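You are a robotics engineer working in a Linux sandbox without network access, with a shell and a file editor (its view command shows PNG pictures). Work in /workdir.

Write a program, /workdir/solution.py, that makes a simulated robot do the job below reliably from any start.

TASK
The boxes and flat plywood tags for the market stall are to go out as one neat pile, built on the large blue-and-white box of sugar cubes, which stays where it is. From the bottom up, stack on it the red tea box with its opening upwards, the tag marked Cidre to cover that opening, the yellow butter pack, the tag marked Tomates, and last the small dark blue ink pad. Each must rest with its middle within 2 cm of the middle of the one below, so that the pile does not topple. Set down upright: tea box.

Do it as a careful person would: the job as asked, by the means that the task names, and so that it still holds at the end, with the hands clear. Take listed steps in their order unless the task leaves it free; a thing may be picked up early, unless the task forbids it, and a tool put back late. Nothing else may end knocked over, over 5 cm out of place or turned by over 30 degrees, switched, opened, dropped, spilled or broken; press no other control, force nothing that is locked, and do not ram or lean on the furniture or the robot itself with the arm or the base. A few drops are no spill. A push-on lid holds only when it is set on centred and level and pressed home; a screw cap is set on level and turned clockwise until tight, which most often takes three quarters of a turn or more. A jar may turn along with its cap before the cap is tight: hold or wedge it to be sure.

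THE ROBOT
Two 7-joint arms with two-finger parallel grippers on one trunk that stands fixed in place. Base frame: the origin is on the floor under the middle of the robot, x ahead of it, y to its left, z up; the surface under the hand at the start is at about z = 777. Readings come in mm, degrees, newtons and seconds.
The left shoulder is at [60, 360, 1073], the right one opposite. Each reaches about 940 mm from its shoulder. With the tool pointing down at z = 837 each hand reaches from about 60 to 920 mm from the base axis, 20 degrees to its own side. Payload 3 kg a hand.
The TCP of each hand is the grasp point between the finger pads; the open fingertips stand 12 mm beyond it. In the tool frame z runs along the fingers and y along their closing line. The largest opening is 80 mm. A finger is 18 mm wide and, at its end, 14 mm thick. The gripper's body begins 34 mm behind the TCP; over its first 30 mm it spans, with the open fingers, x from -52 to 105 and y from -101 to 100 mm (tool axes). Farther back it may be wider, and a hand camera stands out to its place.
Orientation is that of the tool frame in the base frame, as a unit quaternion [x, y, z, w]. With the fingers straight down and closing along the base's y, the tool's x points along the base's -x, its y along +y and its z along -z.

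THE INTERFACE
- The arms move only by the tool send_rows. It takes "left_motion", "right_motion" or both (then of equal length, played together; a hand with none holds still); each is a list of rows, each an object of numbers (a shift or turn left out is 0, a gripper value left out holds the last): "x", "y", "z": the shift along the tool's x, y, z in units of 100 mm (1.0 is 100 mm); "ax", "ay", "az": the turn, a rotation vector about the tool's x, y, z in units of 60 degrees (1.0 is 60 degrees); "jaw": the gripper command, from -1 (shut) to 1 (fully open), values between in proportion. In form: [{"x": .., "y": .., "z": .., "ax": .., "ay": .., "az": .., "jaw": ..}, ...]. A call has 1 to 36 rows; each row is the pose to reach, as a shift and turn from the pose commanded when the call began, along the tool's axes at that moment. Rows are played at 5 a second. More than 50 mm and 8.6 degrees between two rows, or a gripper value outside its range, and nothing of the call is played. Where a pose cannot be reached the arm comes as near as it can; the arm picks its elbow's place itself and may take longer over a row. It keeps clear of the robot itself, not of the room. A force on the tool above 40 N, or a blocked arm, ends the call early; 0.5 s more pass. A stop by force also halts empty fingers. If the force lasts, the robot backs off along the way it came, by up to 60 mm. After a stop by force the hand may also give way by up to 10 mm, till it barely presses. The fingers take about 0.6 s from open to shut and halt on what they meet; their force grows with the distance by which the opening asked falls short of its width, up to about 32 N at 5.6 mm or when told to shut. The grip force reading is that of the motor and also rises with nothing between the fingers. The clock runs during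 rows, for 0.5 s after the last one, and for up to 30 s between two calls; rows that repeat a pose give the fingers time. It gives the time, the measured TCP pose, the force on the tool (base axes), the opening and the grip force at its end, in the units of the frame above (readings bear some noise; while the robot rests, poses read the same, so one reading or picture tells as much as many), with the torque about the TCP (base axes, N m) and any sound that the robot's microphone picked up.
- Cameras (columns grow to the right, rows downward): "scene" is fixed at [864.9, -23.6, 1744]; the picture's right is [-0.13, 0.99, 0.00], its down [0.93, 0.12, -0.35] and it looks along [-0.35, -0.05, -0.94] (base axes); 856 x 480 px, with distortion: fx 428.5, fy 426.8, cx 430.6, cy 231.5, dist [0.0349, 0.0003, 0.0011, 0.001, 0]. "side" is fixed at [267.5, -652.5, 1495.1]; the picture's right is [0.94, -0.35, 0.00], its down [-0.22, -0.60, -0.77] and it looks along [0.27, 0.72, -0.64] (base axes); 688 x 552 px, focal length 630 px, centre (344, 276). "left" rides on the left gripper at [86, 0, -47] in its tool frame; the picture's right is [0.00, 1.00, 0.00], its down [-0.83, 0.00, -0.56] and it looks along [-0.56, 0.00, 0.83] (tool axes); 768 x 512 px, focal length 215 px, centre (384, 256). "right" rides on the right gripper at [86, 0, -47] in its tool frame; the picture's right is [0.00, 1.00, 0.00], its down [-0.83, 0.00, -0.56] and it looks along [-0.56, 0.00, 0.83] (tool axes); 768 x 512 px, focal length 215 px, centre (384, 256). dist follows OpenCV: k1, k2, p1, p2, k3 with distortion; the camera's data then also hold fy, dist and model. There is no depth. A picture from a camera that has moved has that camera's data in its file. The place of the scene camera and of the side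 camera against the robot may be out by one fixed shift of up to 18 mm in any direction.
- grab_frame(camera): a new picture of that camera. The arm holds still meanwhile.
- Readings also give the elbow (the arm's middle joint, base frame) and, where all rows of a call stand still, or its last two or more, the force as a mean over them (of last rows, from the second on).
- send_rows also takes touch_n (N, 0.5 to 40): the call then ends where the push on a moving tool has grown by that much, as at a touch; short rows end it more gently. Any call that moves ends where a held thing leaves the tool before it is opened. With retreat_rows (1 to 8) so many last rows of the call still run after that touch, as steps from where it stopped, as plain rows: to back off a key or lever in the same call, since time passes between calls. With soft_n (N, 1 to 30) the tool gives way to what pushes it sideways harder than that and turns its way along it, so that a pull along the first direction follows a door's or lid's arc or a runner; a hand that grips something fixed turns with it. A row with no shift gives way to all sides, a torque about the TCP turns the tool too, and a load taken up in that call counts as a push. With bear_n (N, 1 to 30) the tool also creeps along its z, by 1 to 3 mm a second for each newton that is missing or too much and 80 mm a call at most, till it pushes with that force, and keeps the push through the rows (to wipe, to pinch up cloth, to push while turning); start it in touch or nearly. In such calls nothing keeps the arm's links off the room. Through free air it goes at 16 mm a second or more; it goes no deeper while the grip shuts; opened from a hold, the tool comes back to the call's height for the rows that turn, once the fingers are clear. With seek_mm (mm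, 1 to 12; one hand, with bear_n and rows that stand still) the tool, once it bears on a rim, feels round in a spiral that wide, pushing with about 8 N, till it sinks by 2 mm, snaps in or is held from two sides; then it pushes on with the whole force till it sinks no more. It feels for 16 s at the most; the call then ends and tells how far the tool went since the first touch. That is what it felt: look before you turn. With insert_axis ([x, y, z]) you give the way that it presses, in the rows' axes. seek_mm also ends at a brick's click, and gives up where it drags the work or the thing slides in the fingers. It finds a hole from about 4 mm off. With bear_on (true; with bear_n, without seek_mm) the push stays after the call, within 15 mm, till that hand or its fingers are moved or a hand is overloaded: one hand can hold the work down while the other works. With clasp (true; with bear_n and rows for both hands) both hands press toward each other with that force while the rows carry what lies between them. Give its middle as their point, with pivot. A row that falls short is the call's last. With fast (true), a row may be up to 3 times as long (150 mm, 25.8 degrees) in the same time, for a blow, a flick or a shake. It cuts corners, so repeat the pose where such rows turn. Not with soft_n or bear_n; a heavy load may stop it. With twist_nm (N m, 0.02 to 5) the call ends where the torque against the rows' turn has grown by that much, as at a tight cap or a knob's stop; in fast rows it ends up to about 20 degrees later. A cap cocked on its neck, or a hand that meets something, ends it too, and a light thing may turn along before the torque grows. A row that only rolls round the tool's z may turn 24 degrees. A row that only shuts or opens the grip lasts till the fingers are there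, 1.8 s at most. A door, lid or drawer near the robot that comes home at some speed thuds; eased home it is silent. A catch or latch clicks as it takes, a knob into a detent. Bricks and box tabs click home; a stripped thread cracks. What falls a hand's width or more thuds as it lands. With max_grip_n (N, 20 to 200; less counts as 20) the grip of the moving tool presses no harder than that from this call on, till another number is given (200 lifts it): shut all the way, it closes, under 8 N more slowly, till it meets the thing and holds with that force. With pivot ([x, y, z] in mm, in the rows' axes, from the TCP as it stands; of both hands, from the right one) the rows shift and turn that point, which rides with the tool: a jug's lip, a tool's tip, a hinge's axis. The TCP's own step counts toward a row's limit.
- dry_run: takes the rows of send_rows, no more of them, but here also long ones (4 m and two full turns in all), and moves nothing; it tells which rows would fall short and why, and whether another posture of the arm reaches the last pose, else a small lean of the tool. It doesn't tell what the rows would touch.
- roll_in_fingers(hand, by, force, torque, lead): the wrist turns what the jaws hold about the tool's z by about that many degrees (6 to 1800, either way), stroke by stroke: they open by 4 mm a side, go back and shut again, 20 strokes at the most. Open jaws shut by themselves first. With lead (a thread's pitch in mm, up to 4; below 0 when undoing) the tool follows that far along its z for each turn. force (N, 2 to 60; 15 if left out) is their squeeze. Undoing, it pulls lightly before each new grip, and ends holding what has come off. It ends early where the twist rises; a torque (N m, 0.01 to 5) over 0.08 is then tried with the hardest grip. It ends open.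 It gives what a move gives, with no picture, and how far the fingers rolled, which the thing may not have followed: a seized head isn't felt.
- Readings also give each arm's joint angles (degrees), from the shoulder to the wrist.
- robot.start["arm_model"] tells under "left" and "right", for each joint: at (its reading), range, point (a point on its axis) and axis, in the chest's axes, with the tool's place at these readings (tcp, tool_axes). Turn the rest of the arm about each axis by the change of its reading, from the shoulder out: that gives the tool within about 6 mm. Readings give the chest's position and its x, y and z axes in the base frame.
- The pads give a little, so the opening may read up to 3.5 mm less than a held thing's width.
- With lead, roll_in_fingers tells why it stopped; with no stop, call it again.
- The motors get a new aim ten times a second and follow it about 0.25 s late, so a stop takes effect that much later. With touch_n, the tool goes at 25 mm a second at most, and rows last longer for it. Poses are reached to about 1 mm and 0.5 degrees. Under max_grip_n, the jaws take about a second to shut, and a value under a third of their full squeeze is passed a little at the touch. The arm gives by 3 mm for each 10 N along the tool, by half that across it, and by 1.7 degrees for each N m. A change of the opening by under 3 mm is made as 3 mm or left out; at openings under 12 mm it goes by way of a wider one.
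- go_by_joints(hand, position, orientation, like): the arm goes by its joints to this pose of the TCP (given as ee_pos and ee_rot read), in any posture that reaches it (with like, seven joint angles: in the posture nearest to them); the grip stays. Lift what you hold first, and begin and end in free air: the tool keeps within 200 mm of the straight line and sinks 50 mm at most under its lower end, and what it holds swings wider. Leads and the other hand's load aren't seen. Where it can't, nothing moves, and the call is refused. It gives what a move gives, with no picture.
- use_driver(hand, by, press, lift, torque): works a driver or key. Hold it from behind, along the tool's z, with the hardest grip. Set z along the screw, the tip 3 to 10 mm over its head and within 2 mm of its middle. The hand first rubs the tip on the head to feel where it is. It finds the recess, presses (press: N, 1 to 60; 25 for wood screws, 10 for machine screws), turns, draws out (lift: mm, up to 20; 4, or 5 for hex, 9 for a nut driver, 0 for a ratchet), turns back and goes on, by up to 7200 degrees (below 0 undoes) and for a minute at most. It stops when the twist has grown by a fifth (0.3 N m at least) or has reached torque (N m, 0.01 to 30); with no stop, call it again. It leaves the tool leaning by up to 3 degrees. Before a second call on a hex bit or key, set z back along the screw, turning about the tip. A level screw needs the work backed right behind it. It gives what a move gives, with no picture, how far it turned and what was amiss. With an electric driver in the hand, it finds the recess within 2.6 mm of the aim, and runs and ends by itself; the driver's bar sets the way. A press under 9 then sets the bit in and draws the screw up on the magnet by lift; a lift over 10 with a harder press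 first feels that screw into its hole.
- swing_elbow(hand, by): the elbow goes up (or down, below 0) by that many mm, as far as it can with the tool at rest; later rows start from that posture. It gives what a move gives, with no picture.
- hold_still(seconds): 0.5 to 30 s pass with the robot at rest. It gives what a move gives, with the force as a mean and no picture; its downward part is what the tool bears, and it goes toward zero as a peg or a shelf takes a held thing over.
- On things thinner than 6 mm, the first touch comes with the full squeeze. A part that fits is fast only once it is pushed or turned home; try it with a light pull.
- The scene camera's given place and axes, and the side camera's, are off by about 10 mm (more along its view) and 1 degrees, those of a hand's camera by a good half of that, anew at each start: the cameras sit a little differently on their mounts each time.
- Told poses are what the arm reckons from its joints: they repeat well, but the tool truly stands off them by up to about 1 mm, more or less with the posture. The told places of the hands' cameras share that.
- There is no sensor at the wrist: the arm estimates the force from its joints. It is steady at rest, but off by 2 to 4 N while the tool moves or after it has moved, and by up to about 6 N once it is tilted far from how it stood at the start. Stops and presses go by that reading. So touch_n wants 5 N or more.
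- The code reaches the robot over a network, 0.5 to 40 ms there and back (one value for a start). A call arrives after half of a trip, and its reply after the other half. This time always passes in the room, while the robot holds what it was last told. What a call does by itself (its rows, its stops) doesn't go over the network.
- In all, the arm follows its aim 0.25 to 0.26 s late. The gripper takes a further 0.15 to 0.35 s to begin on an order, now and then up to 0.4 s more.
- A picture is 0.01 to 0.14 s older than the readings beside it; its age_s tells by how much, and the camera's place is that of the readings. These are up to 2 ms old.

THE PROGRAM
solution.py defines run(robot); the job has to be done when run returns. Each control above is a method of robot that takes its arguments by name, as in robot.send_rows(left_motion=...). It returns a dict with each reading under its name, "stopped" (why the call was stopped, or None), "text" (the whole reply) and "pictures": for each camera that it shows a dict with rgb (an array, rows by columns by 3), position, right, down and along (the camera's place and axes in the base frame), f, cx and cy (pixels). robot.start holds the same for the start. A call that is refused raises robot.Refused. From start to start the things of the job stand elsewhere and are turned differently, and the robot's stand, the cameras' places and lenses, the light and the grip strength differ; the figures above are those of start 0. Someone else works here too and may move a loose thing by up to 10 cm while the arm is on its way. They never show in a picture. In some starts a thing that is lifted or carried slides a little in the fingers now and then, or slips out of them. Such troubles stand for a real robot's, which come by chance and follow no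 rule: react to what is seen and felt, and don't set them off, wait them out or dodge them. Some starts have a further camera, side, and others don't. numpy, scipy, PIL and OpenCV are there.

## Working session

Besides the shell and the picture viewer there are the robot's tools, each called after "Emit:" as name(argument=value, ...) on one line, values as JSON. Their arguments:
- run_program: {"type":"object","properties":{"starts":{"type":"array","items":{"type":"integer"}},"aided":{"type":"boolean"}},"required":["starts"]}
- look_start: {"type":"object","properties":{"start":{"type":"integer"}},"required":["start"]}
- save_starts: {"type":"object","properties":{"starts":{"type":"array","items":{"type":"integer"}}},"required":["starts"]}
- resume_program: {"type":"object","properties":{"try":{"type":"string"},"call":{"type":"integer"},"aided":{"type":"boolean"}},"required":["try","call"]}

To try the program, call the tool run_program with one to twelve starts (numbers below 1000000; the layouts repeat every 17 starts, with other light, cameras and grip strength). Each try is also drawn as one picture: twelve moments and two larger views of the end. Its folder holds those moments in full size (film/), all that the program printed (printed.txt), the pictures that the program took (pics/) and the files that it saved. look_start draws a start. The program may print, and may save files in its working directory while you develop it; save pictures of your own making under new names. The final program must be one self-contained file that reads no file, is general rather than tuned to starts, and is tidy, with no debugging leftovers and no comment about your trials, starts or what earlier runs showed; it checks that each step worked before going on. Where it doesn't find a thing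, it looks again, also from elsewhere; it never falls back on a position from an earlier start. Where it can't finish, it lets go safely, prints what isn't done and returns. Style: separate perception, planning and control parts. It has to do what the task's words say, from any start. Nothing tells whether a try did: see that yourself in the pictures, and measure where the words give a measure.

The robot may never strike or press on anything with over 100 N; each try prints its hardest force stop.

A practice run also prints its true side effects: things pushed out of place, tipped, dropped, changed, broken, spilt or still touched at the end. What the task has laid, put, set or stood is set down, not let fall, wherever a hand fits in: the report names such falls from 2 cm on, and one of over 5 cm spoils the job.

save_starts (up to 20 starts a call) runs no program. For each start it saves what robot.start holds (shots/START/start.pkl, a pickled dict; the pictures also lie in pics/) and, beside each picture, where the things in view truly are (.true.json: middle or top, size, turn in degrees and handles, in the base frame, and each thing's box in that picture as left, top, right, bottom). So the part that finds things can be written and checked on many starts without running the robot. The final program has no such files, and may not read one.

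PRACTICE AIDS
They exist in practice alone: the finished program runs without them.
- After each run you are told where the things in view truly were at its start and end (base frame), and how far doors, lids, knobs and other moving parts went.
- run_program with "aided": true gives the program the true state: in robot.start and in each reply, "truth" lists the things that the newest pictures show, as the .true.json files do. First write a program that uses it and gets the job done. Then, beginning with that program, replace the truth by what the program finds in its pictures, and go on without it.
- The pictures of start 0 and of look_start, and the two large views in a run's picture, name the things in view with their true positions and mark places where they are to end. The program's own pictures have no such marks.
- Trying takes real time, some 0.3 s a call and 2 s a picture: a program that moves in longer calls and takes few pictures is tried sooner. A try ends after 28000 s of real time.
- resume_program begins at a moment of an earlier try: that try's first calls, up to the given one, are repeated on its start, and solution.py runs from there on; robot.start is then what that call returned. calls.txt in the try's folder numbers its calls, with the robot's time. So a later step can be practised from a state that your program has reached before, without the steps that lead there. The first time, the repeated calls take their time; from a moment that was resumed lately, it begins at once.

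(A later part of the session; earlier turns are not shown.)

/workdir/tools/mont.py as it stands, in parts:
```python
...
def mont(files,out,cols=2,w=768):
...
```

```bash
cd /workdir && cat src/20_plan.py
```

```text
# ---------------------------------------------------------------------------
# Planning
# ---------------------------------------------------------------------------

FULL_OPENING = 80.0
TIP_BEYOND, FINGER_HALF_WIDTH, FINGER_THICKNESS = 12.5, 9.0, 14.0
WRIST_BEHIND, WRIST_ASIDE = 207.0, 88.0
WRIST_NEAREST, WRIST_FARTHEST = 212.0, 708.0
OUTWARD = {"left": 1.0, "right": -1.0}
BODY = slice(2, None)
HOVER = 65.0
LEAST_CLEARANCE = 2.5
PUSH_RUN_UP = 5.0


def hand_parts(opening):
    """Boxes (low and high corner, tool frame) that hold the half of a hand with y > 0."""
    gap = opening / 2
    return (
        ((-FINGER_HALF_WIDTH, gap, -8), (FINGER_HALF_WIDTH, gap + FINGER_THICKNESS, TIP_BEYOND)),
        ((-11, gap, -36), (11, gap + 26, -8)),
        ((-36, -101, -130), (36, 101, -34)),
        ((-53, -55, -200), (53, 55, -38)),
        ((0, -24, -100), (108, 24, -31)),
    )


def clearance(pose, opening, points, parts=slice(None)):
    """How far a hand at this pose stays from the points, up to 15 mm."""
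    local = localise(pose, points)
    local[:, 1] = np.abs(local[:, 1])
    room = 15.0
    for low, high in hand_parts(opening)[parts]:
        close = local[(local[:, 2] < high[2] + room) & (local[:, 1] < high[1] + room)]
        room = box_distance(close, low, high).min(initial=room)
    return room


def hand_surface(parts=slice(None), spacing=20):
    """Points all over the open hand, in its tool frame."""
    half = np.vstack([Box(make_pose(np.add(low, high) / 2), np.subtract(high, low)).surface(spacing)
                      for low, high in hand_parts(FULL_OPENING)[parts]])
    return np.vstack([half, half * (1, -1, 1)])


def tip_depth(lean):
    """How far the lowest point of the fingers lies under the TCP."""
    lean = np.radians(lean)
    return TIP_BEYOND * np.cos(lean) + FINGER_HALF_WIDTH * abs(np.sin(lean))


@dataclass(frozen=True)
class Reach:
    """Where one arm can bring its tool, judged by the place of its wrist."""

    side: str
    shoulder: np.ndarray
    roll_range: tuple

    def wrist(self, poses):
        """The wrist's distance from the shoulder and the last joint's angle."""
        axis = poses[..., :3, 2]
        arm = poses[..., :3, 3] - WRIST_BEHIND * axis - self.shoulder
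        aside = unit(arm - (arm * axis).sum(-1, keepdims=True) * axis)
        roll = np.arctan2(-(aside * poses[..., :3, 1]).sum(-1), -(aside * poses[..., :3, 0]).sum(-1))
        middle = np.mean(self.roll_range)
        roll = middle + wrap(OUTWARD[self.side] * np.degrees(roll) - middle)
        return np.linalg.norm(arm - WRIST_ASIDE * aside, axis=-1), roll

    def cost(self, poses):
        """0 for an easy pose, more for a strained one, infinite out of reach."""
        span, roll = self.wrist(poses)
        strain = np.maximum(span - 660, 0) / 40 + np.maximum(290 - span, 0) / 50
        allowed = ((span > WRIST_NEAREST) & (span < WRIST_FARTHEST)
                   & (roll > self.roll_range[0] + 12) & (roll < self.roll_range[1] - 12))
        return np.where(allowed, strain ** 2 + (roll / 150) ** 4, np.inf)

    def work_cost(self, poses):
        """The cost of coming down on poses from above."""
        return np.maximum.reduce([self.cost(raised(poses, rise)) for rise in (0, HOVER, 110)])

    def bearing(self, position):
        return np.degrees(np.arctan2(*(position[:2] - self.shoulder[:2])[::-1]))

    def at_bearing(self, bearing, radius, height):
        return transform(level_pose((*self.shoulder[:2], 0), bearing), np.array([radius, 0, height]))

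    def unwound_yaw(self, pose):
        """The tool's yaw, counted so that the last joint can turn between any two."""
        middle = self.bearing(pose[:3, 3]) + OUTWARD[self.side] * np.mean(self.roll_range)
        return middle + wrap(tool_angles(pose)[0] - middle)

    def within(self, pose, margin=0.0):
        """The pose, moved toward or away from the shoulder until it is in reach."""
        outward = unit(pose[:2, 3] - self.shoulder[:2])
        for _ in range(6):
            span = self.wrist(pose)[0]
            wanted = np.clip(span, WRIST_NEAREST + margin, WRIST_FARTHEST - margin)
            pose = shifted(pose, outward * (wanted - span))
        return pose

    def sweep(self, start, goal):
        """Poses from start to goal that stay in reach and turn the way the wrist allows."""
        ends = np.array([[*pose[:3, 3], self.unwound_yaw(pose), tool_angles(pose)[1]] for pose in (start, goal)])
        count = int(max(pose_gap(start, goal)[0] / 25, np.ptp(ends[:, 3]) / 15)) + 2
        between = [tool_pose(row[:3], *row[3:]) for row in np.linspace(*ends, count)[1:-1]]
        return [start, *map(self.within, between), goal]


@dataclass(frozen=True)
class Transfer:
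    """One arm takes a thing at the tool pose pick and sets it down at the thing's pose goal."""

    side: str
    pick: np.ndarray
    place: np.ndarray
    goal: np.ndarray
    cost: float


def is_thin(box):
    return box.size[2] < 6


def opening_for(box):
    return min(FULL_OPENING, box.size[1] + 14)


@functools.cache
def grips(length, width, height):
    """Tool poses in a thing's own frame that pinch it across, and their costs."""
    box = Box(np.eye(4), np.array([length, width, height]))
    leans = (0, 6, -6, 12, -12) if is_thin(box) else (0, 8, -8, 16, -16, 24, -24, 32, -32)
    lean_cost = 7.0 if is_thin(box) else 20.0
    own_points, body = box.surface(), hand_surface(BODY, 300)
    poses, costs = [], []
    for yaw, share, lean in itertools.product((0, 180), np.linspace(-0.32, 0.32, 9), leans):
        tip_height = 0.5 if is_thin(box) else max(4.5, height - 32)
        for rise in (0, 6, 12) if height > 30 else (0,):
            pose = tool_pose((share * length, 0, tip_height + rise + tip_depth(lean) - height / 2), yaw, lean)
            over_ground = transform(pose, body)[:, 2].min() + height / 2
            if over_ground > 8 and clearance(pose, FULL_OPENING, own_points, BODY) > 4:
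                poses.append(pose)
                costs.append((share / 0.22) ** 2 + (lean / lean_cost) ** 2 + rise / 20)
                break
    return np.array(poses), np.array(costs)


def crowding_cost(pick, opening, obstacles):
    """The cost of a tool pose by how near the open hand comes to other things."""
    room = clearance(pick, opening, obstacles)
    return (max(10 - room, 0) / 4) ** 2 if room > LEAST_CLEARANCE else np.inf


def plan_transfers(box, goals, reaches, obstacles=np.empty((0, 3)), count=1):
    """The best ways to bring a thing to one of the (pose, cost) goals, the best first."""
    if box.size[1] > FULL_OPENING - 1:
        return []
    held, grip_costs = grips(*box.size)
    picks = box.pose @ held
    places = np.array([goal @ held for goal, _ in goals])
    costs = np.array([reach.work_cost(picks) + reach.work_cost(places)
                      + np.abs(reach.wrist(picks)[1] - reach.wrist(places)[1]) / 400 for reach in reaches])
    costs += grip_costs + np.array([[cost] for _, cost in goals])
    near = obstacles[np.linalg.norm(obstacles[:, :2] - box.centre[:2], axis=1) < 220]
    plans = []
    for grip in np.argsort(costs.min(axis=(0, 1))):
        if costs[..., grip].min() >= (plans[-1].cost if len(plans) == count else np.inf):
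            break
        crowding = crowding_cost(picks[grip], opening_for(box), near)
        for reach, by_goal in zip(reaches, costs[..., grip] + crowding):
            goal = by_goal.argmin()
            if np.isfinite(by_goal[goal]):
                plans.append(Transfer(reach.side, picks[grip], places[goal, grip], goals[goal][0], by_goal[goal]))
        plans = sorted(plans, key=lambda plan: plan.cost)[:count]
    return plans


def pose_on(below, box, yaw):
    return level_pose((*below.centre[:2], below.top + box.size[2] / 2), yaw)


def stacking_goals(name, things, reaches):
    """(pose, cost) for each way that a thing may lie on the pile."""
    box, below = things[name], things[PILE[PILE.index(name) - 1]]
    if name == CIDRE:
        return [(pose_on(below, box, below.yaw + turn), 0.0) for turn in (0, 180)]
    goals = []
    for turn in range(0, 180, 15):
        cost = 0.0 if turn == 0 else 4.0 + abs(wrap(turn, 180)) / 30
        if name == TEA:
            cost += upper_layers_cost(box.at(pose_on(below, box, below.yaw + turn)), things, reaches)
        goals += [(pose_on(below, box, below.yaw + turn + end), cost) for end in (0, 180)]
    return goals


def upper_layers_cost(below, things, reaches):
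    """How hard it is to line up the rest of the pile with a tea box that stands so."""
    total = 0.0
    for name in PILE[2:]:
        if name in things:
            box = things[name]
            goals = [(pose_on(below, box, below.yaw + end), 0.0) for end in (0, 180)]
            total += min([plan.cost for plan in plan_transfers(box, goals, reaches)] + [12.0])
            below = box.at(goals[0][0])
    return total


def footprint_room(box, obstacles):
    """How far the obstacles stay from a thing, as seen from above."""
    half = box.size[:2] / 2
    return box_distance(localise(box.pose, obstacles)[:, :2], -half, half).min(initial=99.0)


def depth_in(ground, position):
    """How far a position lies inside the outline of the places known to be counter."""
    return cv2.pointPolygonTest(cv2.convexHull(np.float32(ground)), tuple(map(float, position[:2])), True)


@dataclass(frozen=True)
class Push:
    """The fingers, at this opening, push a thing along the counter by its edge."""

    side: str
    start: np.ndarray
    end: np.ndarray
    opening: float
    cost: float


def pushers(box, face, slant):
    """(tool pose, opening, cost) for each way to stand just behind one side face of a thing."""
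    depth, breadth = box.size[:2] / 2 if face % 180 == 0 else box.size[1::-1] / 2
    frame = level_pose((*box.centre[:2], box.bottom), box.yaw + face)
    aside = -depth * np.tan(np.radians(slant))
    height = TIP_BEYOND + (0.8 if is_thin(box) else 5.0)
    for turn, opening, cost in ((0, 24, 0), (180, 24, 0), (0, 0, 0.5), (180, 0, 0.5), (90, 0, 1), (270, 0, 1)):
        sideways = turn % 180 != 0
        thickness = (FINGER_THICKNESS if box.size[2] < 25 else 26) if sideways else FINGER_HALF_WIDTH + 2
        if abs(aside) + opening / 2 + 5 < breadth:
            position = transform(frame, np.array([-depth - thickness - PUSH_RUN_UP, aside, height]))
            yield tool_pose(position, box.yaw + face + turn), opening, cost + (slant / 30) ** 2


def plan_push(box, goals, reaches, obstacles, ground):
    """The best push that brings a crowded thing to where it can be gripped, or None."""
    near = obstacles[np.linalg.norm(obstacles[:, :2] - box.centre[:2], axis=1) < 330]
    least_room = min(footprint_room(box, near) - 2, 3.0)
    least_depth = min(depth_in(ground, box.centre), 0) - 3
    best = None
    for face, slant in itertools.product((0, 90, 180, 270), (0, 12, -12, 24, -24)):
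        run_up = (PUSH_RUN_UP + 2) * level_pose((0, 0, 0), box.yaw + face)[:2, 0]
        way = level_pose((0, 0, 0), box.yaw + face + slant)[:2, 0]
        hands = [hand for hand in pushers(box, face, slant) if clearance(*hand[:2], near) > 4]
        for length in range(15, 151, 15):
            moved = box.at(shifted(box.pose, length * way))
            hands = [hand for hand in hands if clearance(shifted(hand[0], run_up + length * way), hand[1], near) > 4]
            if not hands or footprint_room(moved, near) < least_room or depth_in(ground, moved.centre) < least_depth:
                break
            options = []
            for (start, opening, cost), reach in itertools.product(hands, reaches):
                end = shifted(start, run_up + length * way)
                cost += length / 80 + reach.work_cost(np.array([start, end])).max()
                options.append(Push(reach.side, start, end, opening, cost))
            push = min(options, key=lambda option: option.cost)
            if push.cost < (best.cost if best else np.inf):
                for onward in plan_transfers(moved, goals, reaches, near)[:1]:
                    if best is None or push.cost + onward.cost < best.cost:
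                        best = replace(push, cost=push.cost + onward.cost)
    return best


def plan_route(reach, start, goal, obstacles, floor, load=None):
    """Waypoints up from start, over the obstacles and down to goal; load is in the tool frame."""
    outline = hand_surface() if load is None else np.vstack([hand_surface(), load.surface(15)])
    origin = obstacles[:, :2].min(axis=0) - 100
    cells = ((obstacles[:, :2] - origin) // 5).astype(int)
    tops = np.full(cells.max(axis=0) + 20, float(floor))
    np.maximum.at(tops, tuple(cells.T), obstacles[:, 2] + 20)
    tops = ndimage.maximum_filter(tops, 11)
    sweep = reach.sweep(start, goal)
    heights = []
    for pose in sweep:
        points = transform(pose, outline)
        under = tops[tuple(np.clip((points[:, :2] - origin) // 5, 0, np.array(tops.shape) - 1).astype(int).T)]
        heights.append(pose[2, 3] + (under - points[:, 2]).max())
    heights = ndimage.maximum_filter1d(heights, 3)
    heights[[0, -1]] = np.maximum(heights[[0, -1]], (start[2, 3], goal[2, 3]))
    heights = np.minimum(np.maximum.accumulate(heights), np.maximum.accumulate(heights[::-1])[::-1])
    return [*(reach.within(raised(pose, height - pose[2, 3])) for pose, height in zip(sweep, heights)), goal]


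def plan_parking(reach, other, work):
    """A pose high up near an arm's own shoulder, clear of the other arm at its work places."""
    links = np.vstack([np.linspace(other.shoulder[:2], place[:2], 12) for place in work])
    for bearing in OUTWARD[reach.side] * np.arange(0, 76, 15):
        position = reach.at_bearing(bearing, 350, reach.shoulder[2] + 60)
        if np.linalg.norm(links - position[:2], axis=1).min() > 300:
            break
    return tool_pose(position, bearing)
```

```bash
cd /workdir && cat src/30_arm.py src/40_aided1.py; cat tools/plantest.py tools/keep.sh tools/mont.py
```

```text
# ---------------------------------------------------------------------------
# Control
# ---------------------------------------------------------------------------

MAX_ROWS, ROW_TURN = 36, 8.0
GRIP_FORCE = 20


def interpolate(start, waypoints, step):
    """Evenly paced poses along the waypoints, at most step and ROW_TURN apart."""
    poses = [start, *waypoints]
    gaps = np.array([pose_gap(a, b) for a, b in zip(poses, poses[1:])])
    marks = np.concatenate([[0], np.cumsum(np.max(gaps / (step, ROW_TURN), axis=1) + 1e-6)])
    rows = []
    for at in np.interp(np.linspace(0, marks[-1], int(marks[-1]) + 2)[1:], marks, range(len(poses))):
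        index = min(int(at), len(poses) - 2)
        change = np.linalg.inv(poses[index]) @ poses[index + 1]
        share = at - index
        rows.append(poses[index] @ make_pose(share * change[:3, 3], Rotation.from_matrix(change[:3, :3]) ** share))
    return rows


class Arm:
    """Moves one hand and keeps its latest readings."""

    def __init__(self, robot, side):
        self.robot, self.side = robot, side
        model = robot.start["arm_model"][side]
        shoulder = np.add(robot.start["chest position"], model["point"][0])
        self.reach = Reach(side, shoulder, tuple(model["range"][-1]))
        self._read(robot.start)
        self.aim = self.pose

    def _read(self, reply):
        self.pose = make_pose(reply[f"{self.side}_ee_pos"], Rotation.from_quat(reply[f"{self.side}_ee_rot"]))
        self.opening = reply[f"{self.side}_grip_width"]

    def _row(self, pose):
        change = np.linalg.inv(self.aim) @ pose
        turn = Rotation.from_matrix(change[:3, :3]).as_rotvec(degrees=True)
        return dict(zip(("x", "y", "z", "ax", "ay", "az"), map(float, (*change[:3, 3] / 100, *turn / 60))))

    def _play(self, poses, opening=None, **options):
        """Send poses as rows; tells why the arm stopped early, or None."""
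        jaw = {} if opening is None else {"jaw": float(2 * opening / FULL_OPENING - 1)}
        while poses:
            batch = list(itertools.takewhile(lambda pose: pose_gap(self.aim, pose)[1] < 170, poses[:MAX_ROWS]))
            rows = [{**self._row(pose), **jaw} for pose in batch]
            reply = self.robot.send_rows(**{f"{self.side}_motion": rows}, **options)
            self._read(reply)
            distance, angle = pose_gap(self.pose, batch[-1])
            followed = not reply["stopped"] and distance < 1.5 and angle < 1
            self.aim = batch[-1] if followed else self.pose
            if reply["stopped"]:
                return reply["stopped"]
            if distance > 6 or angle > 3:
                raise Setback(f"the {self.side} hand fell short by {distance:.0f} mm")
            poses = poses[len(batch):]
            if poses and not followed:
                poses = [batch[-1], *poses]
        return None

    def can_follow(self, waypoints):
        every = -(-len(waypoints) // MAX_ROWS)
        rows = [self._row(pose) for pose in waypoints[::-1][::every][::-1]]
        try:
            return "fall short" not in self.robot.dry_run(**{f"{self.side}_motion": rows})["text"]
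        except self.robot.Refused:
            return False

    def move(self, waypoints, step=40.0, opening=None, **options):
        stop = self._play(interpolate(self.aim, waypoints, step), opening, **options)
        if stop:
            raise Setback(stop)

    def feel_toward(self, pose, step, force=5):
        """Go toward a pose until something is touched; tells whether it was."""
        return self._play(interpolate(self.aim, [pose], step), touch_n=force) is not None

    def skim(self, touched_z):
        """From a touch of the counter, lift the fingertips just clear of it."""
        for _ in range(6):
            error = touched_z + 0.8 - self.pose[2, 3]
            if abs(error) < 0.45:
                return
            self._play([raised(self.aim, np.clip(error, -0.7, 0.7))])

    def rise(self, height, step=20.0):
        self.move([self.reach.within(raised(self.aim, height))], step)

    def set_opening(self, opening):
        self._play([self.aim] * 2, opening, max_grip_n=GRIP_FORCE)


import pickle, time
LOG=[]
class Spy:
    def __init__(s,robot): s._r=robot; s.start=robot.start; s.Refused=robot.Refused; s.n=0; s.last=robot.start; s.truth=robot.start.get('truth')
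    def __getattr__(s,k):
        f=getattr(s._r,k)
        def g(**kw):
            o=f(**kw); s.n+=1
            if 'time_s' in o: s.last=o
            if k=='send_rows':
                side='left' if 'left_motion' in kw else 'right'
                extra={a:b for a,b in o.items() if 'sound' in a or 'heard' in a}
                print(f"  #{s.n} t={o['time_s']} {side} n={len(kw[side+'_motion'])} {o[side+'_ee_pos']} F={o[side+'_wrist_force']} w={o[side+'_grip_width']} g={o[side+'_grip_force']} q={[round(q) for q in o[side+'_joint angles']]}",(o['stopped'] or '')[:130],extra or '')
            if k=='dry_run' and 'every' not in o['text']: print('  dry',o['text'])
            if k=='grab_frame':
                s.truth=o.get('truth')
                c=kw['camera']; p=dict(o['pictures'][c]); p['rgb']=cv2.imencode('.png',p['rgb'])[1]
                LOG.append(dict(n=s.n,cam=c,pic=p,truth=s.truth,note=NOTE[0],read={a:b for a,b in s.last.items() if a not in('pictures','text','truth')}))
            return o
        return g
NOTE=['']
class Job:
    def __init__(s,robot):
        s.robot=robot; s.arms={k:Arm(robot,k) for k in SIDES}; s.reaches=[a.reach for a in s.arms.values()]
        s.things={}; s.other={}; s.update(True)
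        s.z=s.things[SUGAR].bottom; s.ground=np.array([b.centre[:2] for b in s.things.values()])
    def update(s,first=False):
        tags=[t for t in s.robot.truth if 'tag' in t['name']]; k=0
        for t in s.robot.truth:
            if 'size' not in t: continue
            c=np.array(t['centre']); c[2]=np.mean(t['foot_top_z'])
            b=Box(level_pose(c,t['yaw']),np.array(t['size']))
            n=t['name']
            if 'tag' in n: n=TAGS[tags.index(t)] if len(tags)==2 else (s.cur if s.cur in TAGS and s.things[[x for x in TAGS if x!=s.cur][0]].offset_from(b)+abs(s.things[[x for x in TAGS if x!=s.cur][0]].centre[2]-c[2])>5 else min(TAGS,key=lambda x:np.linalg.norm(s.things[x].centre-c)))
            if n in PILE:
                if not first and n!=s.cur and pose_gap(s.things[n].pose,b.pose)[0]>2: print('  !! MOVED',n,s.things[n].centre,s.things[n].yaw,'->',t)
                s.things[n]=b
                if not first and n==s.cur:
                    a=s.arms[s.side]; rel=np.linalg.inv(a.pose)@b.pose
                    print('   true',NOTE[0],t['centre'],t['yaw'],'tilt',t['tilt'],'in tool',rel[:3,3].round(1))
            else: s.other[(n,)+tuple((c[:2]//15).tolist())]=b
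    cur=None; side='left'
    def look(s,arm,note):
        NOTE[0]=f'{s.cur}:{note}'; s.side=arm.side; s.robot.grab_frame(camera=arm.side); s.update()
    def obstacles(s,but=None):
        return np.vstack([b.surface() for n,b in [*s.things.items(),*s.other.items()] if n!=but])
    def travel(s,arm,goal,but=None,load=None,step=40,opening=None):
        arm.move(plan_route(arm.reach,arm.aim,goal,s.obstacles(but),s.z+(100 if load is None else 30),load),step,opening)
    def make_room(s,arm,work):
        o=s.arms['left' if arm.side=='right' else 'right']
        p=plan_parking(o.reach,arm.reach,work)
        if pose_gap(p,o.aim)[0]>10: s.travel(o,p)
    def survey(s):
        mid=s.ground.mean(0)
        for arm in s.arms.values():
            r=arm.reach; b=r.bearing(mid); rad=np.clip(np.linalg.norm(mid-r.shoulder[:2]),450,620)
            c=r.at_bearing(b,rad,s.z)
            s.make_room(arm,[c])
            for ahead,aside,h,yaw,lean in [(-30,0,290,0,0),(0,60,230,-65,0),(50,0,200,0,-22),(0,-60,230,65,0),(0,0,190,0,14)]:
                s.travel(arm,r.within(tool_pose(transform(level_pose(c,b),np.array([ahead,aside,h])),b+yaw,lean),20))
                s.look(arm,'survey')
        NOTE[0]='fixed'; s.robot.grab_frame(camera='scene')
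    def slide(s,name,plan):
        side,a,b=plan.side,plan.start,plan.end; arm=s.arms[side]; box=s.things[name]
        print('SLIDE',name,side,(b-a)[:2,3].round(),plan.cost,plan.opening,tool_angles(a),'from',box.centre,box.yaw)
        s.make_room(arm,[a[:3,3],b[:3,3]])
        s.travel(arm,raised(a,HOVER),opening=plan.opening); s.look(arm,'slidehover')
        if pose_gap(s.things[name].pose,box.pose)[0]>2: print('  !! TARGET MOVED',box.centre,s.things[name].centre); return False
        if arm.feel_toward(raised(a,6 if is_thin(box) else 0),5,7): raise Setback('touched early')
        if is_thin(box):
            arm.feel_toward(raised(a,-6),1.5); arm.skim(arm.pose[2,3])
        arm.feel_toward(raised(b,arm.aim[2,3]-b[2,3]),5,8)
        arm.move([shifted(arm.aim,-4*unit((b-a)[:2,3]))])
        arm.rise(HOVER); s.look(arm,'slid')
    def step(s,name):
        s.cur=name; box=s.things[name]
        t=time.time()
        goals=stacking_goals(name,s.things,s.reaches); obs=s.obstacles(name)
        plans=plan_transfers(box,goals,s.reaches,obs,8)
        if name!=TEA and (not plans or plans[0].cost>3):
            sl=plan_push(box,goals,s.reaches,obs,s.ground)
            print('plan time',time.time()-t)
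            if sl and (not plans or sl.cost+1.5<plans[0].cost): s.slide(name,sl); return False
        if not plans: raise Setback('no plan')
        for plan in plans[:8]:
            arm=s.arms[plan.side]
            print('PLAN',name,plan.side,'cost %.1f'%plan.cost,'grip',localise(box.pose,plan.pick[:3,3]).round(),np.round(tool_angles(plan.pick)),np.round(tool_angles(plan.place)),np.round(arm.reach.wrist(plan.pick)),np.round(arm.reach.wrist(plan.place)),'%.1fs'%(time.time()-t))
            s.make_room(arm,[plan.pick[:3,3],plan.place[:3,3]])
            way=arm.reach.sweep(arm.aim,raised(plan.pick,HOVER))[::-4][::-1]+[plan.pick]+arm.reach.sweep(raised(plan.pick,HOVER),raised(plan.place,HOVER))[::-3][::-1]+[plan.place]
            if arm.can_follow(way): break
        else: raise Setback('dry')
        s.travel(arm,raised(plan.pick,HOVER),opening=opening_for(box)); s.look(arm,'hover')
        if pose_gap(s.things[name].pose,box.pose)[0]>2: print('  !! TARGET MOVED',box.centre,s.things[name].centre); return False
        if arm.feel_toward(raised(plan.pick,6 if is_thin(box) else 0),5,7): raise Setback('touched early')
        if is_thin(box):
            arm.feel_toward(raised(plan.pick,-6),1.5); print('   touch at',arm.pose[2,3]-plan.pick[2,3]); z=arm.pose[2,3]; arm.skim(z); print('   touch skim',arm.pose[2,3]-z)
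        s.look(arm,'down')
        arm.set_opening(0); s.look(arm,'gripped')
        if abs(arm.opening-box.size[1])>6: raise Setback('grip')
        load=box.at(np.linalg.inv(arm.pose)@s.things[name].pose)
        arm.rise(30,10); s.look(arm,'lifted')
        place=plan.goal@np.linalg.inv(load.pose)
        s.travel(arm,raised(place,25),name,load,25); s.look(arm,'above')
        below=s.things[PILE[PILE.index(name)-1]]
        place=shifted(arm.aim,pose_on(below,box,0)[:3,3]-s.things[name].centre)
        arm.move([raised(place,8)],10)
        s.look(arm,'near')
        tch=arm.feel_toward(raised(place,-5),1.2); print('   place touch',tch,arm.pose[2,3]-place[2,3])
        s.look(arm,'set')
        arm.set_opening(FULL_OPENING); arm.rise(HOVER); s.look(arm,'released')
        return s.things[name].offset_from(below)<10
    def run(s):
        s.survey()
        for name in PILE[1:]:
            for k in range(4):
                try:
                    if s.step(name): break
                except Setback as e:
                    print('SETBACK',name,e)
                    print(s.robot.last['text'][-400:])
                    for arm in s.arms.values():
                        if arm.pose[2,3]<1100:
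                            s.look(arm,'setback'); arm.set_opening(FULL_OPENING); arm.rise(70); s.look(arm,'setback2')
            else: return
def run(robot):
    try: Job(Spy(robot)).run()
    finally:
        st=dict(robot.start); st['pictures']={c:{**p,'rgb':cv2.imencode('.png',p['rgb'])[1]} for c,p in st['pictures'].items()}
        pickle.dump(st,open('start.pkl','wb'))
        for i in range(0,len(LOG),20): pickle.dump(LOG[i:i+20],open(f'log{i//20}.pkl','wb'))
        print('\n'*3+' '*2500)
import sys,json,glob,pickle,time
sys.path.insert(0,'/workdir')
from solution import *
for s in range(17):
    d=pickle.load(open(f'shots/{s}/start.pkl','rb'))
    d['truth']=json.load(open(f'shots/{s}/pics/000_scene.true.json'))['things']
    class R: start=d; Refused=Exception
    j=Job(Spy(R))
    print('---',s)
    for name in PILE[1:]:
        t=time.time()
        box=j.things[name]; goals=stacking_goals(name,j.things,j.reaches); obs=j.obstacles(name)
        plans=plan_transfers(box,goals,j.reaches,obs)
        if name!=TEA and (not plans or plans[0].cost>3):
            sl=plan_push(box,goals,j.reaches,obs,j.ground)
            print('   slide?',plans[0].cost if plans else None, sl and (sl.side,sl.opening,round(tool_angles(sl.start)[0]-box.yaw),(sl.end-sl.start)[:2,3].round(),sl.cost))
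            if sl and (not plans or sl.cost+1.5<plans[0].cost):
                box=box.at(shifted(box.pose,(sl.end-sl.start)[:2,3])); plans=plan_transfers(box,goals,j.reaches,obs)
        if not plans: print('  NO PLAN',name); j.things[name]=box.at(goals[0][0]); continue
        plan=plans[0]; arm=j.arms[plan.side]
        print('  ',name,plan.side,'cost %.1f'%plan.cost,'grip',localise(box.pose,plan.pick[:3,3]).round(),np.round(tool_angles(plan.pick)),'rel',round(wrap(box.at(plan.goal).yaw-j.things[PILE[PILE.index(name)-1]].yaw,180)),np.round(arm.reach.wrist(plan.pick)),np.round(arm.reach.wrist(plan.place)),'%.1fs'%(time.time()-t))
        j.things[name]=box.at(plan.goal)
#!/bin/bash
for d in /workdir/runs/*_start*; do n=$(basename $d); if [ -f $d/log0.pkl ] && [ ! -d /workdir/data/$n ]; then mkdir /workdir/data/$n; mv $d/*.pkl /workdir/data/$n/; fi; done
import cv2,numpy as np,sys,os
def mont(files,out,cols=2,w=768):
    ims=[]
    for f in files:
        im=cv2.imread(f) if isinstance(f,str) else f
        h=int(w*2/3); s=min(w/im.shape[1],h/im.shape[0]); im=cv2.resize(im,None,fx=s,fy=s,interpolation=cv2.INTER_AREA)
        c=np.zeros((h,w,3),np.uint8); c[:im.shape[0],:im.shape[1]]=im[:h,:w]
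        if isinstance(f,str): cv2.putText(c,os.path.basename(f),(5,18),0,.6,(0,255,255),1)
        ims.append(c)
    while len(ims)%cols: ims.append(np.zeros_like(ims[0]))
    cv2.imwrite(out,np.vstack([np.hstack(ims[i:i+cols]) for i in range(0,len(ims),cols)]))
if __name__=='__main__':
    mont(sys.argv[4:],sys.argv[1],int(sys.argv[2]),int(sys.argv[3]))
```

```bash
cd /workdir && cat > tools/layouts.py <<'EOF'
import sys,json,glob,pickle
import numpy as np,cv2
sys.path.insert(0,'/workdir/tools')
from mont import mont
ims=[]
for s in map(int,sys.argv[2:]):
    things={}
    for f in sorted(glob.glob(f'shots/{s}/pics/*.true.json')):
        for t in json.load(open(f))['things']:
            if 'size' in t: things[(t['name'],round(t['centre'][0]),round(t['centre'][1]))]=t
    T=list(things.values())
    mid=np.mean([t['centre'][:2] for t in T if any(k in t['name'] for k in('tag','box','butter','ink'))],0)
    im=np.full((700,1050,3),255,np.uint8)
    P=lambda p:(int(525-(p[1]-mid[1])),int(350-(p[0]-mid[0])))
    for t in T:
        c,sn=np.cos(np.radians(t['yaw'])),np.sin(np.radians(t['yaw']))
        pts=[P(np.array(t['centre'][:2])+np.array([[c,-sn],[sn,c]])@(np.array(k)*t['size'][:2])/2) for k in((1,1),(1,-1),(-1,-1),(-1,1))]
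        cv2.polylines(im,[np.array(pts)],True,(0,0,0),2); cv2.putText(im,t['name'][:14],P(t['centre']),0,.5,(0,0,255),1)
    for y in(360,-360): cv2.circle(im,P((60,y)),8,(255,0,0),-1)
    cv2.putText(im,str(s),(10,40),0,1.2,(0,0,0),2)
    ims.append(im)
mont(ims,sys.argv[1],2,900)
EOF
python3 tools/layouts.py viz/m.png 3 5 12 6 7 9
```

```text
(no output)
```

View /workdir/viz/m.png

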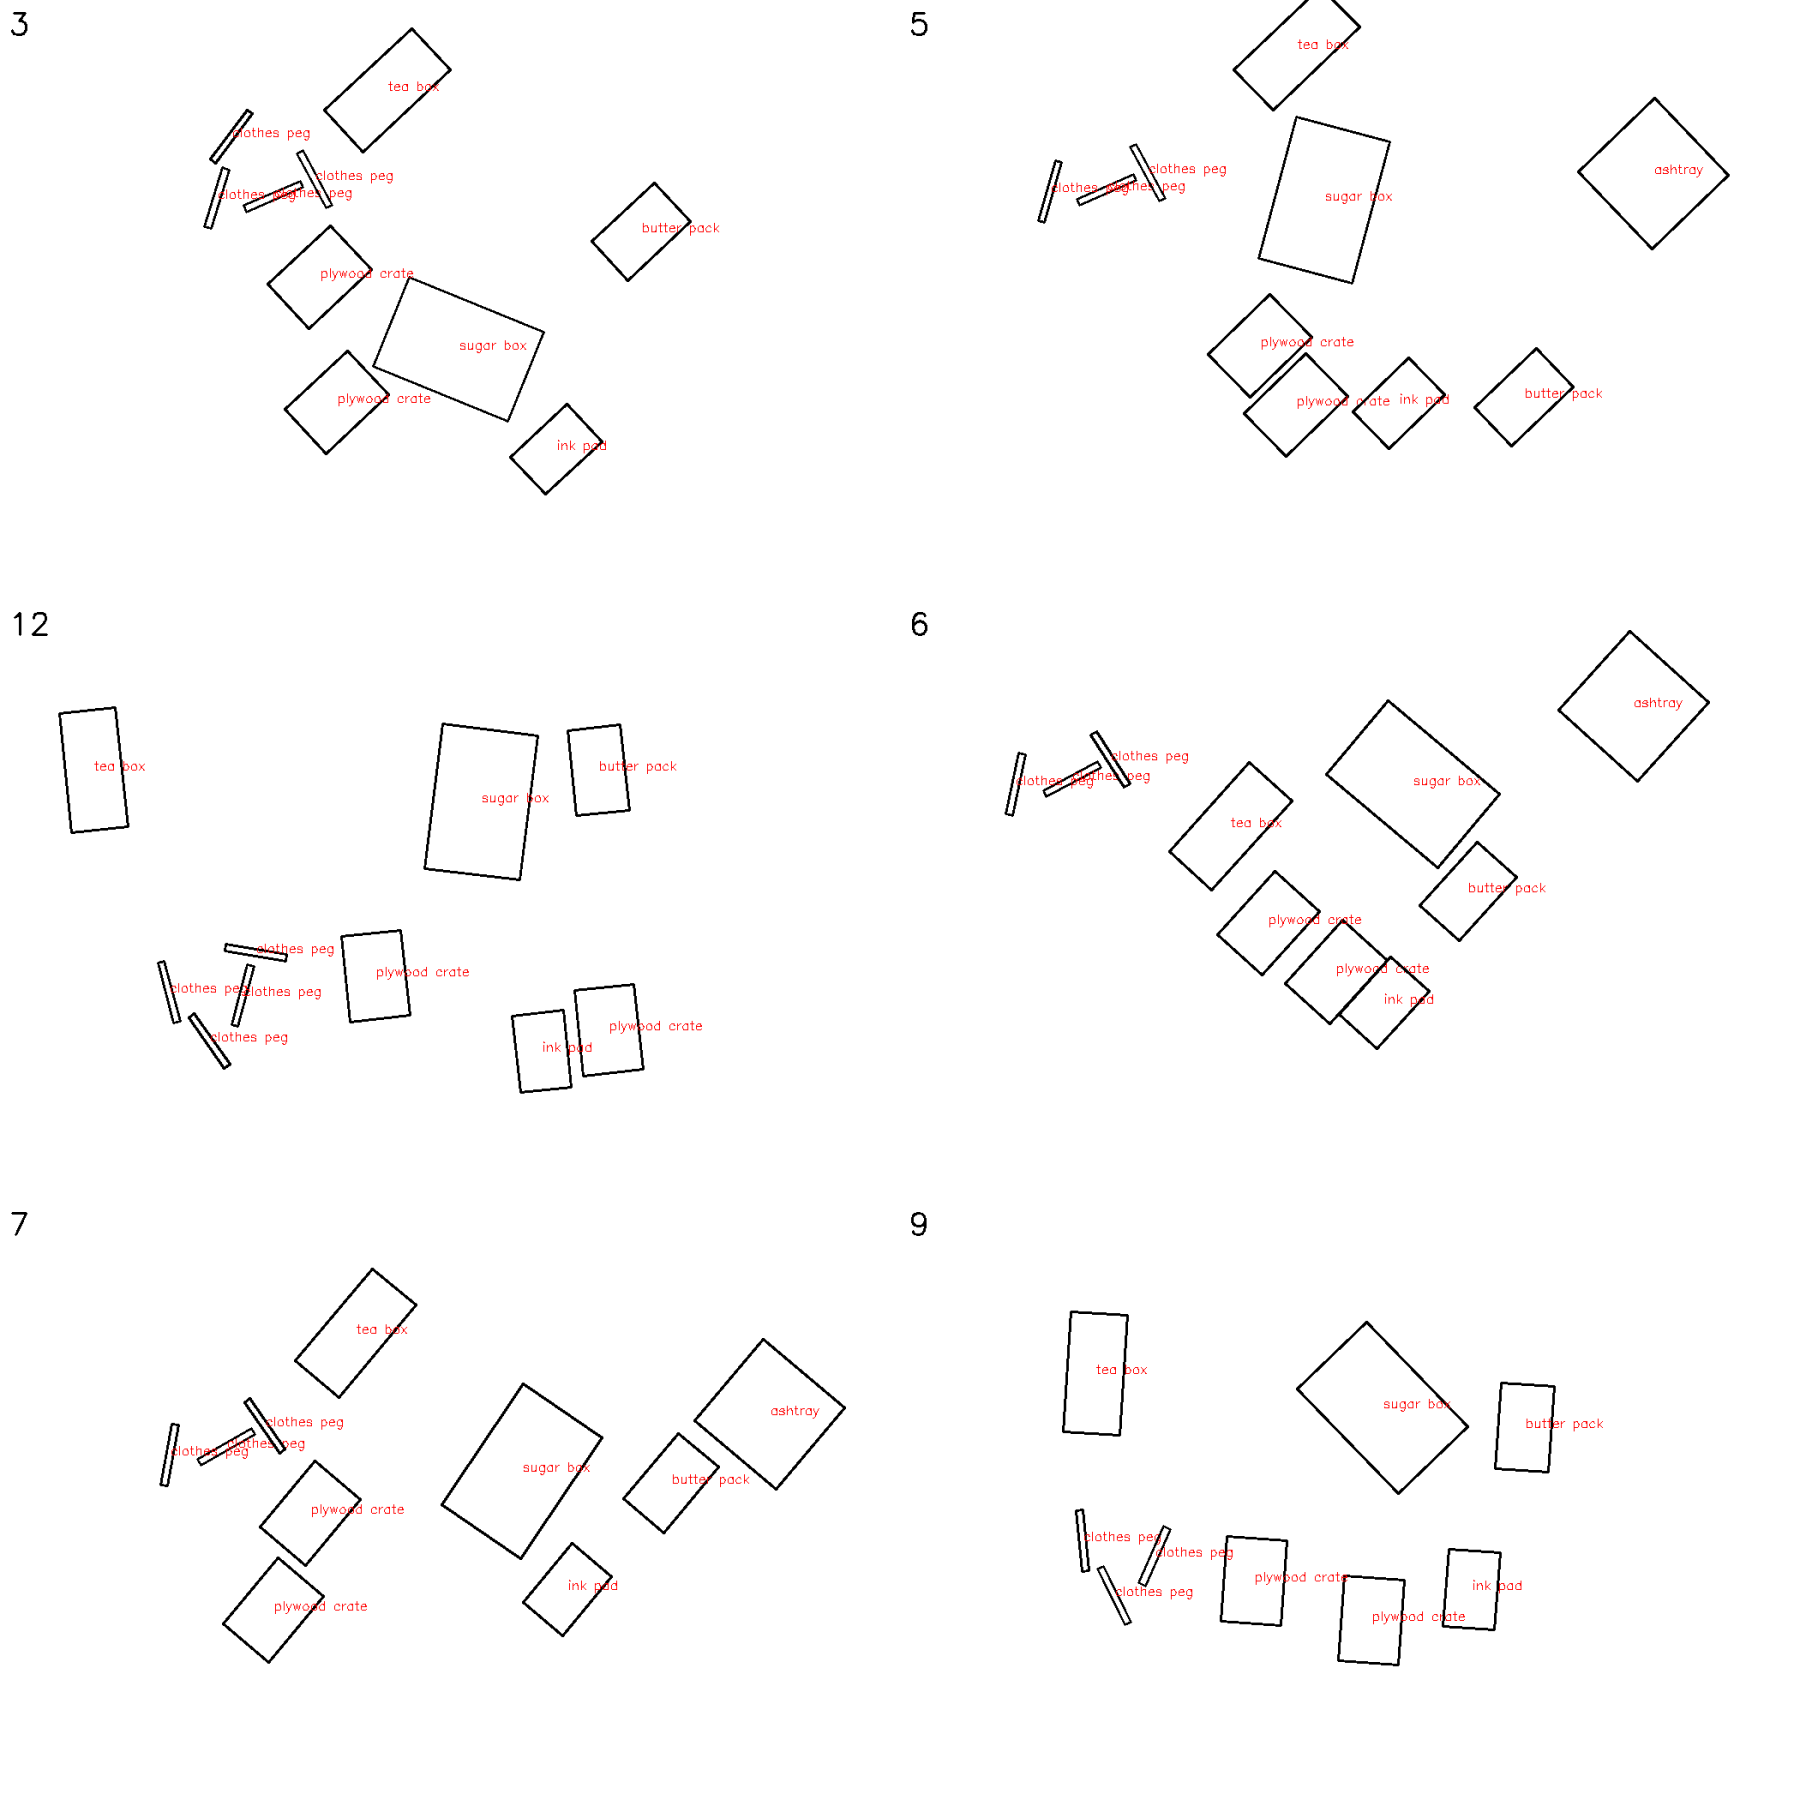

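```bash
cd /workdir && cat > tools/dat.py <<'EOF'
import pickle,glob,cv2,numpy as np,re
def dec(p):
    p=dict(p); p['rgb']=cv2.imdecode(p['rgb'],1); return p
def load(d):
    st=pickle.load(open(f'/workdir/data/{d}/start.pkl','rb'))
    st['pictures']={c:dec(p) for c,p in st['pictures'].items()}
    log=[]
    for f in sorted(glob.glob(f'/workdir/data/{d}/log*.pkl'),key=lambda f:int(re.findall(r'log(\d+)',f)[0])):
        log+=pickle.load(open(f,'rb'))
    for e in log: e['pic']=dec(e['pic'])
    return st,log
def lab(e):
    im=e['pic']['rgb'][...,::-1].copy(); cv2.putText(im,f"{e['n']} {e['cam']} {e['note']}",(5,18),0,.6,(0,255,255),1); return im
EOF
python3 - <<'EOF'
import sys; sys.path.insert(0,'tools')
from dat import *; from mont import mont
st,log=load('004_start6')
print([ (e['n'],e['note']) for e in log])
print({k:v for k,v in log[0]['pic'].items() if k!='rgb'})
mont([lab(e) for e in log[:6]],'viz/m.png',2,768)
EOF
```

```text
[(3, 'None:survey'), (5, 'None:survey'), (7, 'None:survey'), (9, 'None:survey'), (11, 'None:survey'), (14, 'None:survey'), (16, 'None:survey'), (18, 'None:survey'), (20, 'None:survey'), (22, 'None:survey'), (23, 'fixed'), (27, 'tea box:hover'), (29, 'tea box:down'), (31, 'tea box:gripped'), (33, 'tea box:lifted'), (35, 'tea box:above'), (37, 'tea box:near'), (39, 'tea box:set'), (42, 'tea box:released'), (45, 'tag Cidre:slidehover'), (49, 'tag Cidre:setback'), (52, 'tag Cidre:setback2'), (54, 'tag Cidre:slidehover'), (59, 'tag Cidre:slid'), (62, 'tag Cidre:hover'), (66, 'tag Cidre:down'), (68, 'tag Cidre:gripped'), (70, 'tag Cidre:lifted'), (72, 'tag Cidre:above'), (74, 'tag Cidre:near'), (76, 'tag Cidre:set'), (79, 'tag Cidre:released'), (81, 'butter pack:slidehover'), (86, 'butter pack:slid'), (89, 'butter pack:hover'), (91, 'butter pack:down'),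 (93, 'butter pack:gripped'), (95, 'butter pack:lifted'), (97, 'butter pack:above'), (99, 'butter pack:near'), (101, 'butter pack:set'), (104, 'butter pack:released'), (107, 'tag Tomates:hover'), (111, 'tag Tomates:down'), (113, 'tag Tomates:gripped'), (115, 'tag Tomates:lifted'), (117, 'tag Tomates:setback'), (120, 'tag Tomates:setback2'), (123, 'tag Tomates:hover'), (127, 'tag Tomates:down'), (129, 'tag Tomates:gripped'), (131, 'tag Tomates:lifted'), (133, 'tag Tomates:setback'), (136, 'tag Tomates:setback2'), (139, 'tag Tomates:hover'), (143, 'tag Tomates:down'), (145, 'tag Tomates:gripped'), (147, 'tag Tomates:lifted'), (149, 'tag Tomates:above'), (151, 'tag Tomates:near'), (153, 'tag Tomates:set'), (156, 'tag Tomates:released'), (159, 'ink pad:hover'), (161, 'ink pad:down'), (163, 'ink pad:gripped'), (165, 'ink pad:lifted'), (167, 'ink pad:above'), (169, 'ink pad:near'), (171, 'ink pad:set'), (174, 'ink pad:released')]
{'position': array([ 484.3,   88.4, 1107.6]), 'right': array([ 0.5354,  0.8446, -0.0025]), 'down': array([ 0.698 , -0.4408,  0.5642]), 'along': array([ 0.4755, -0.3039, -0.8255]), 'f': 214.8, 'cx': 384.0, 'cy': 256.0, 'age_s': 0.035}
```

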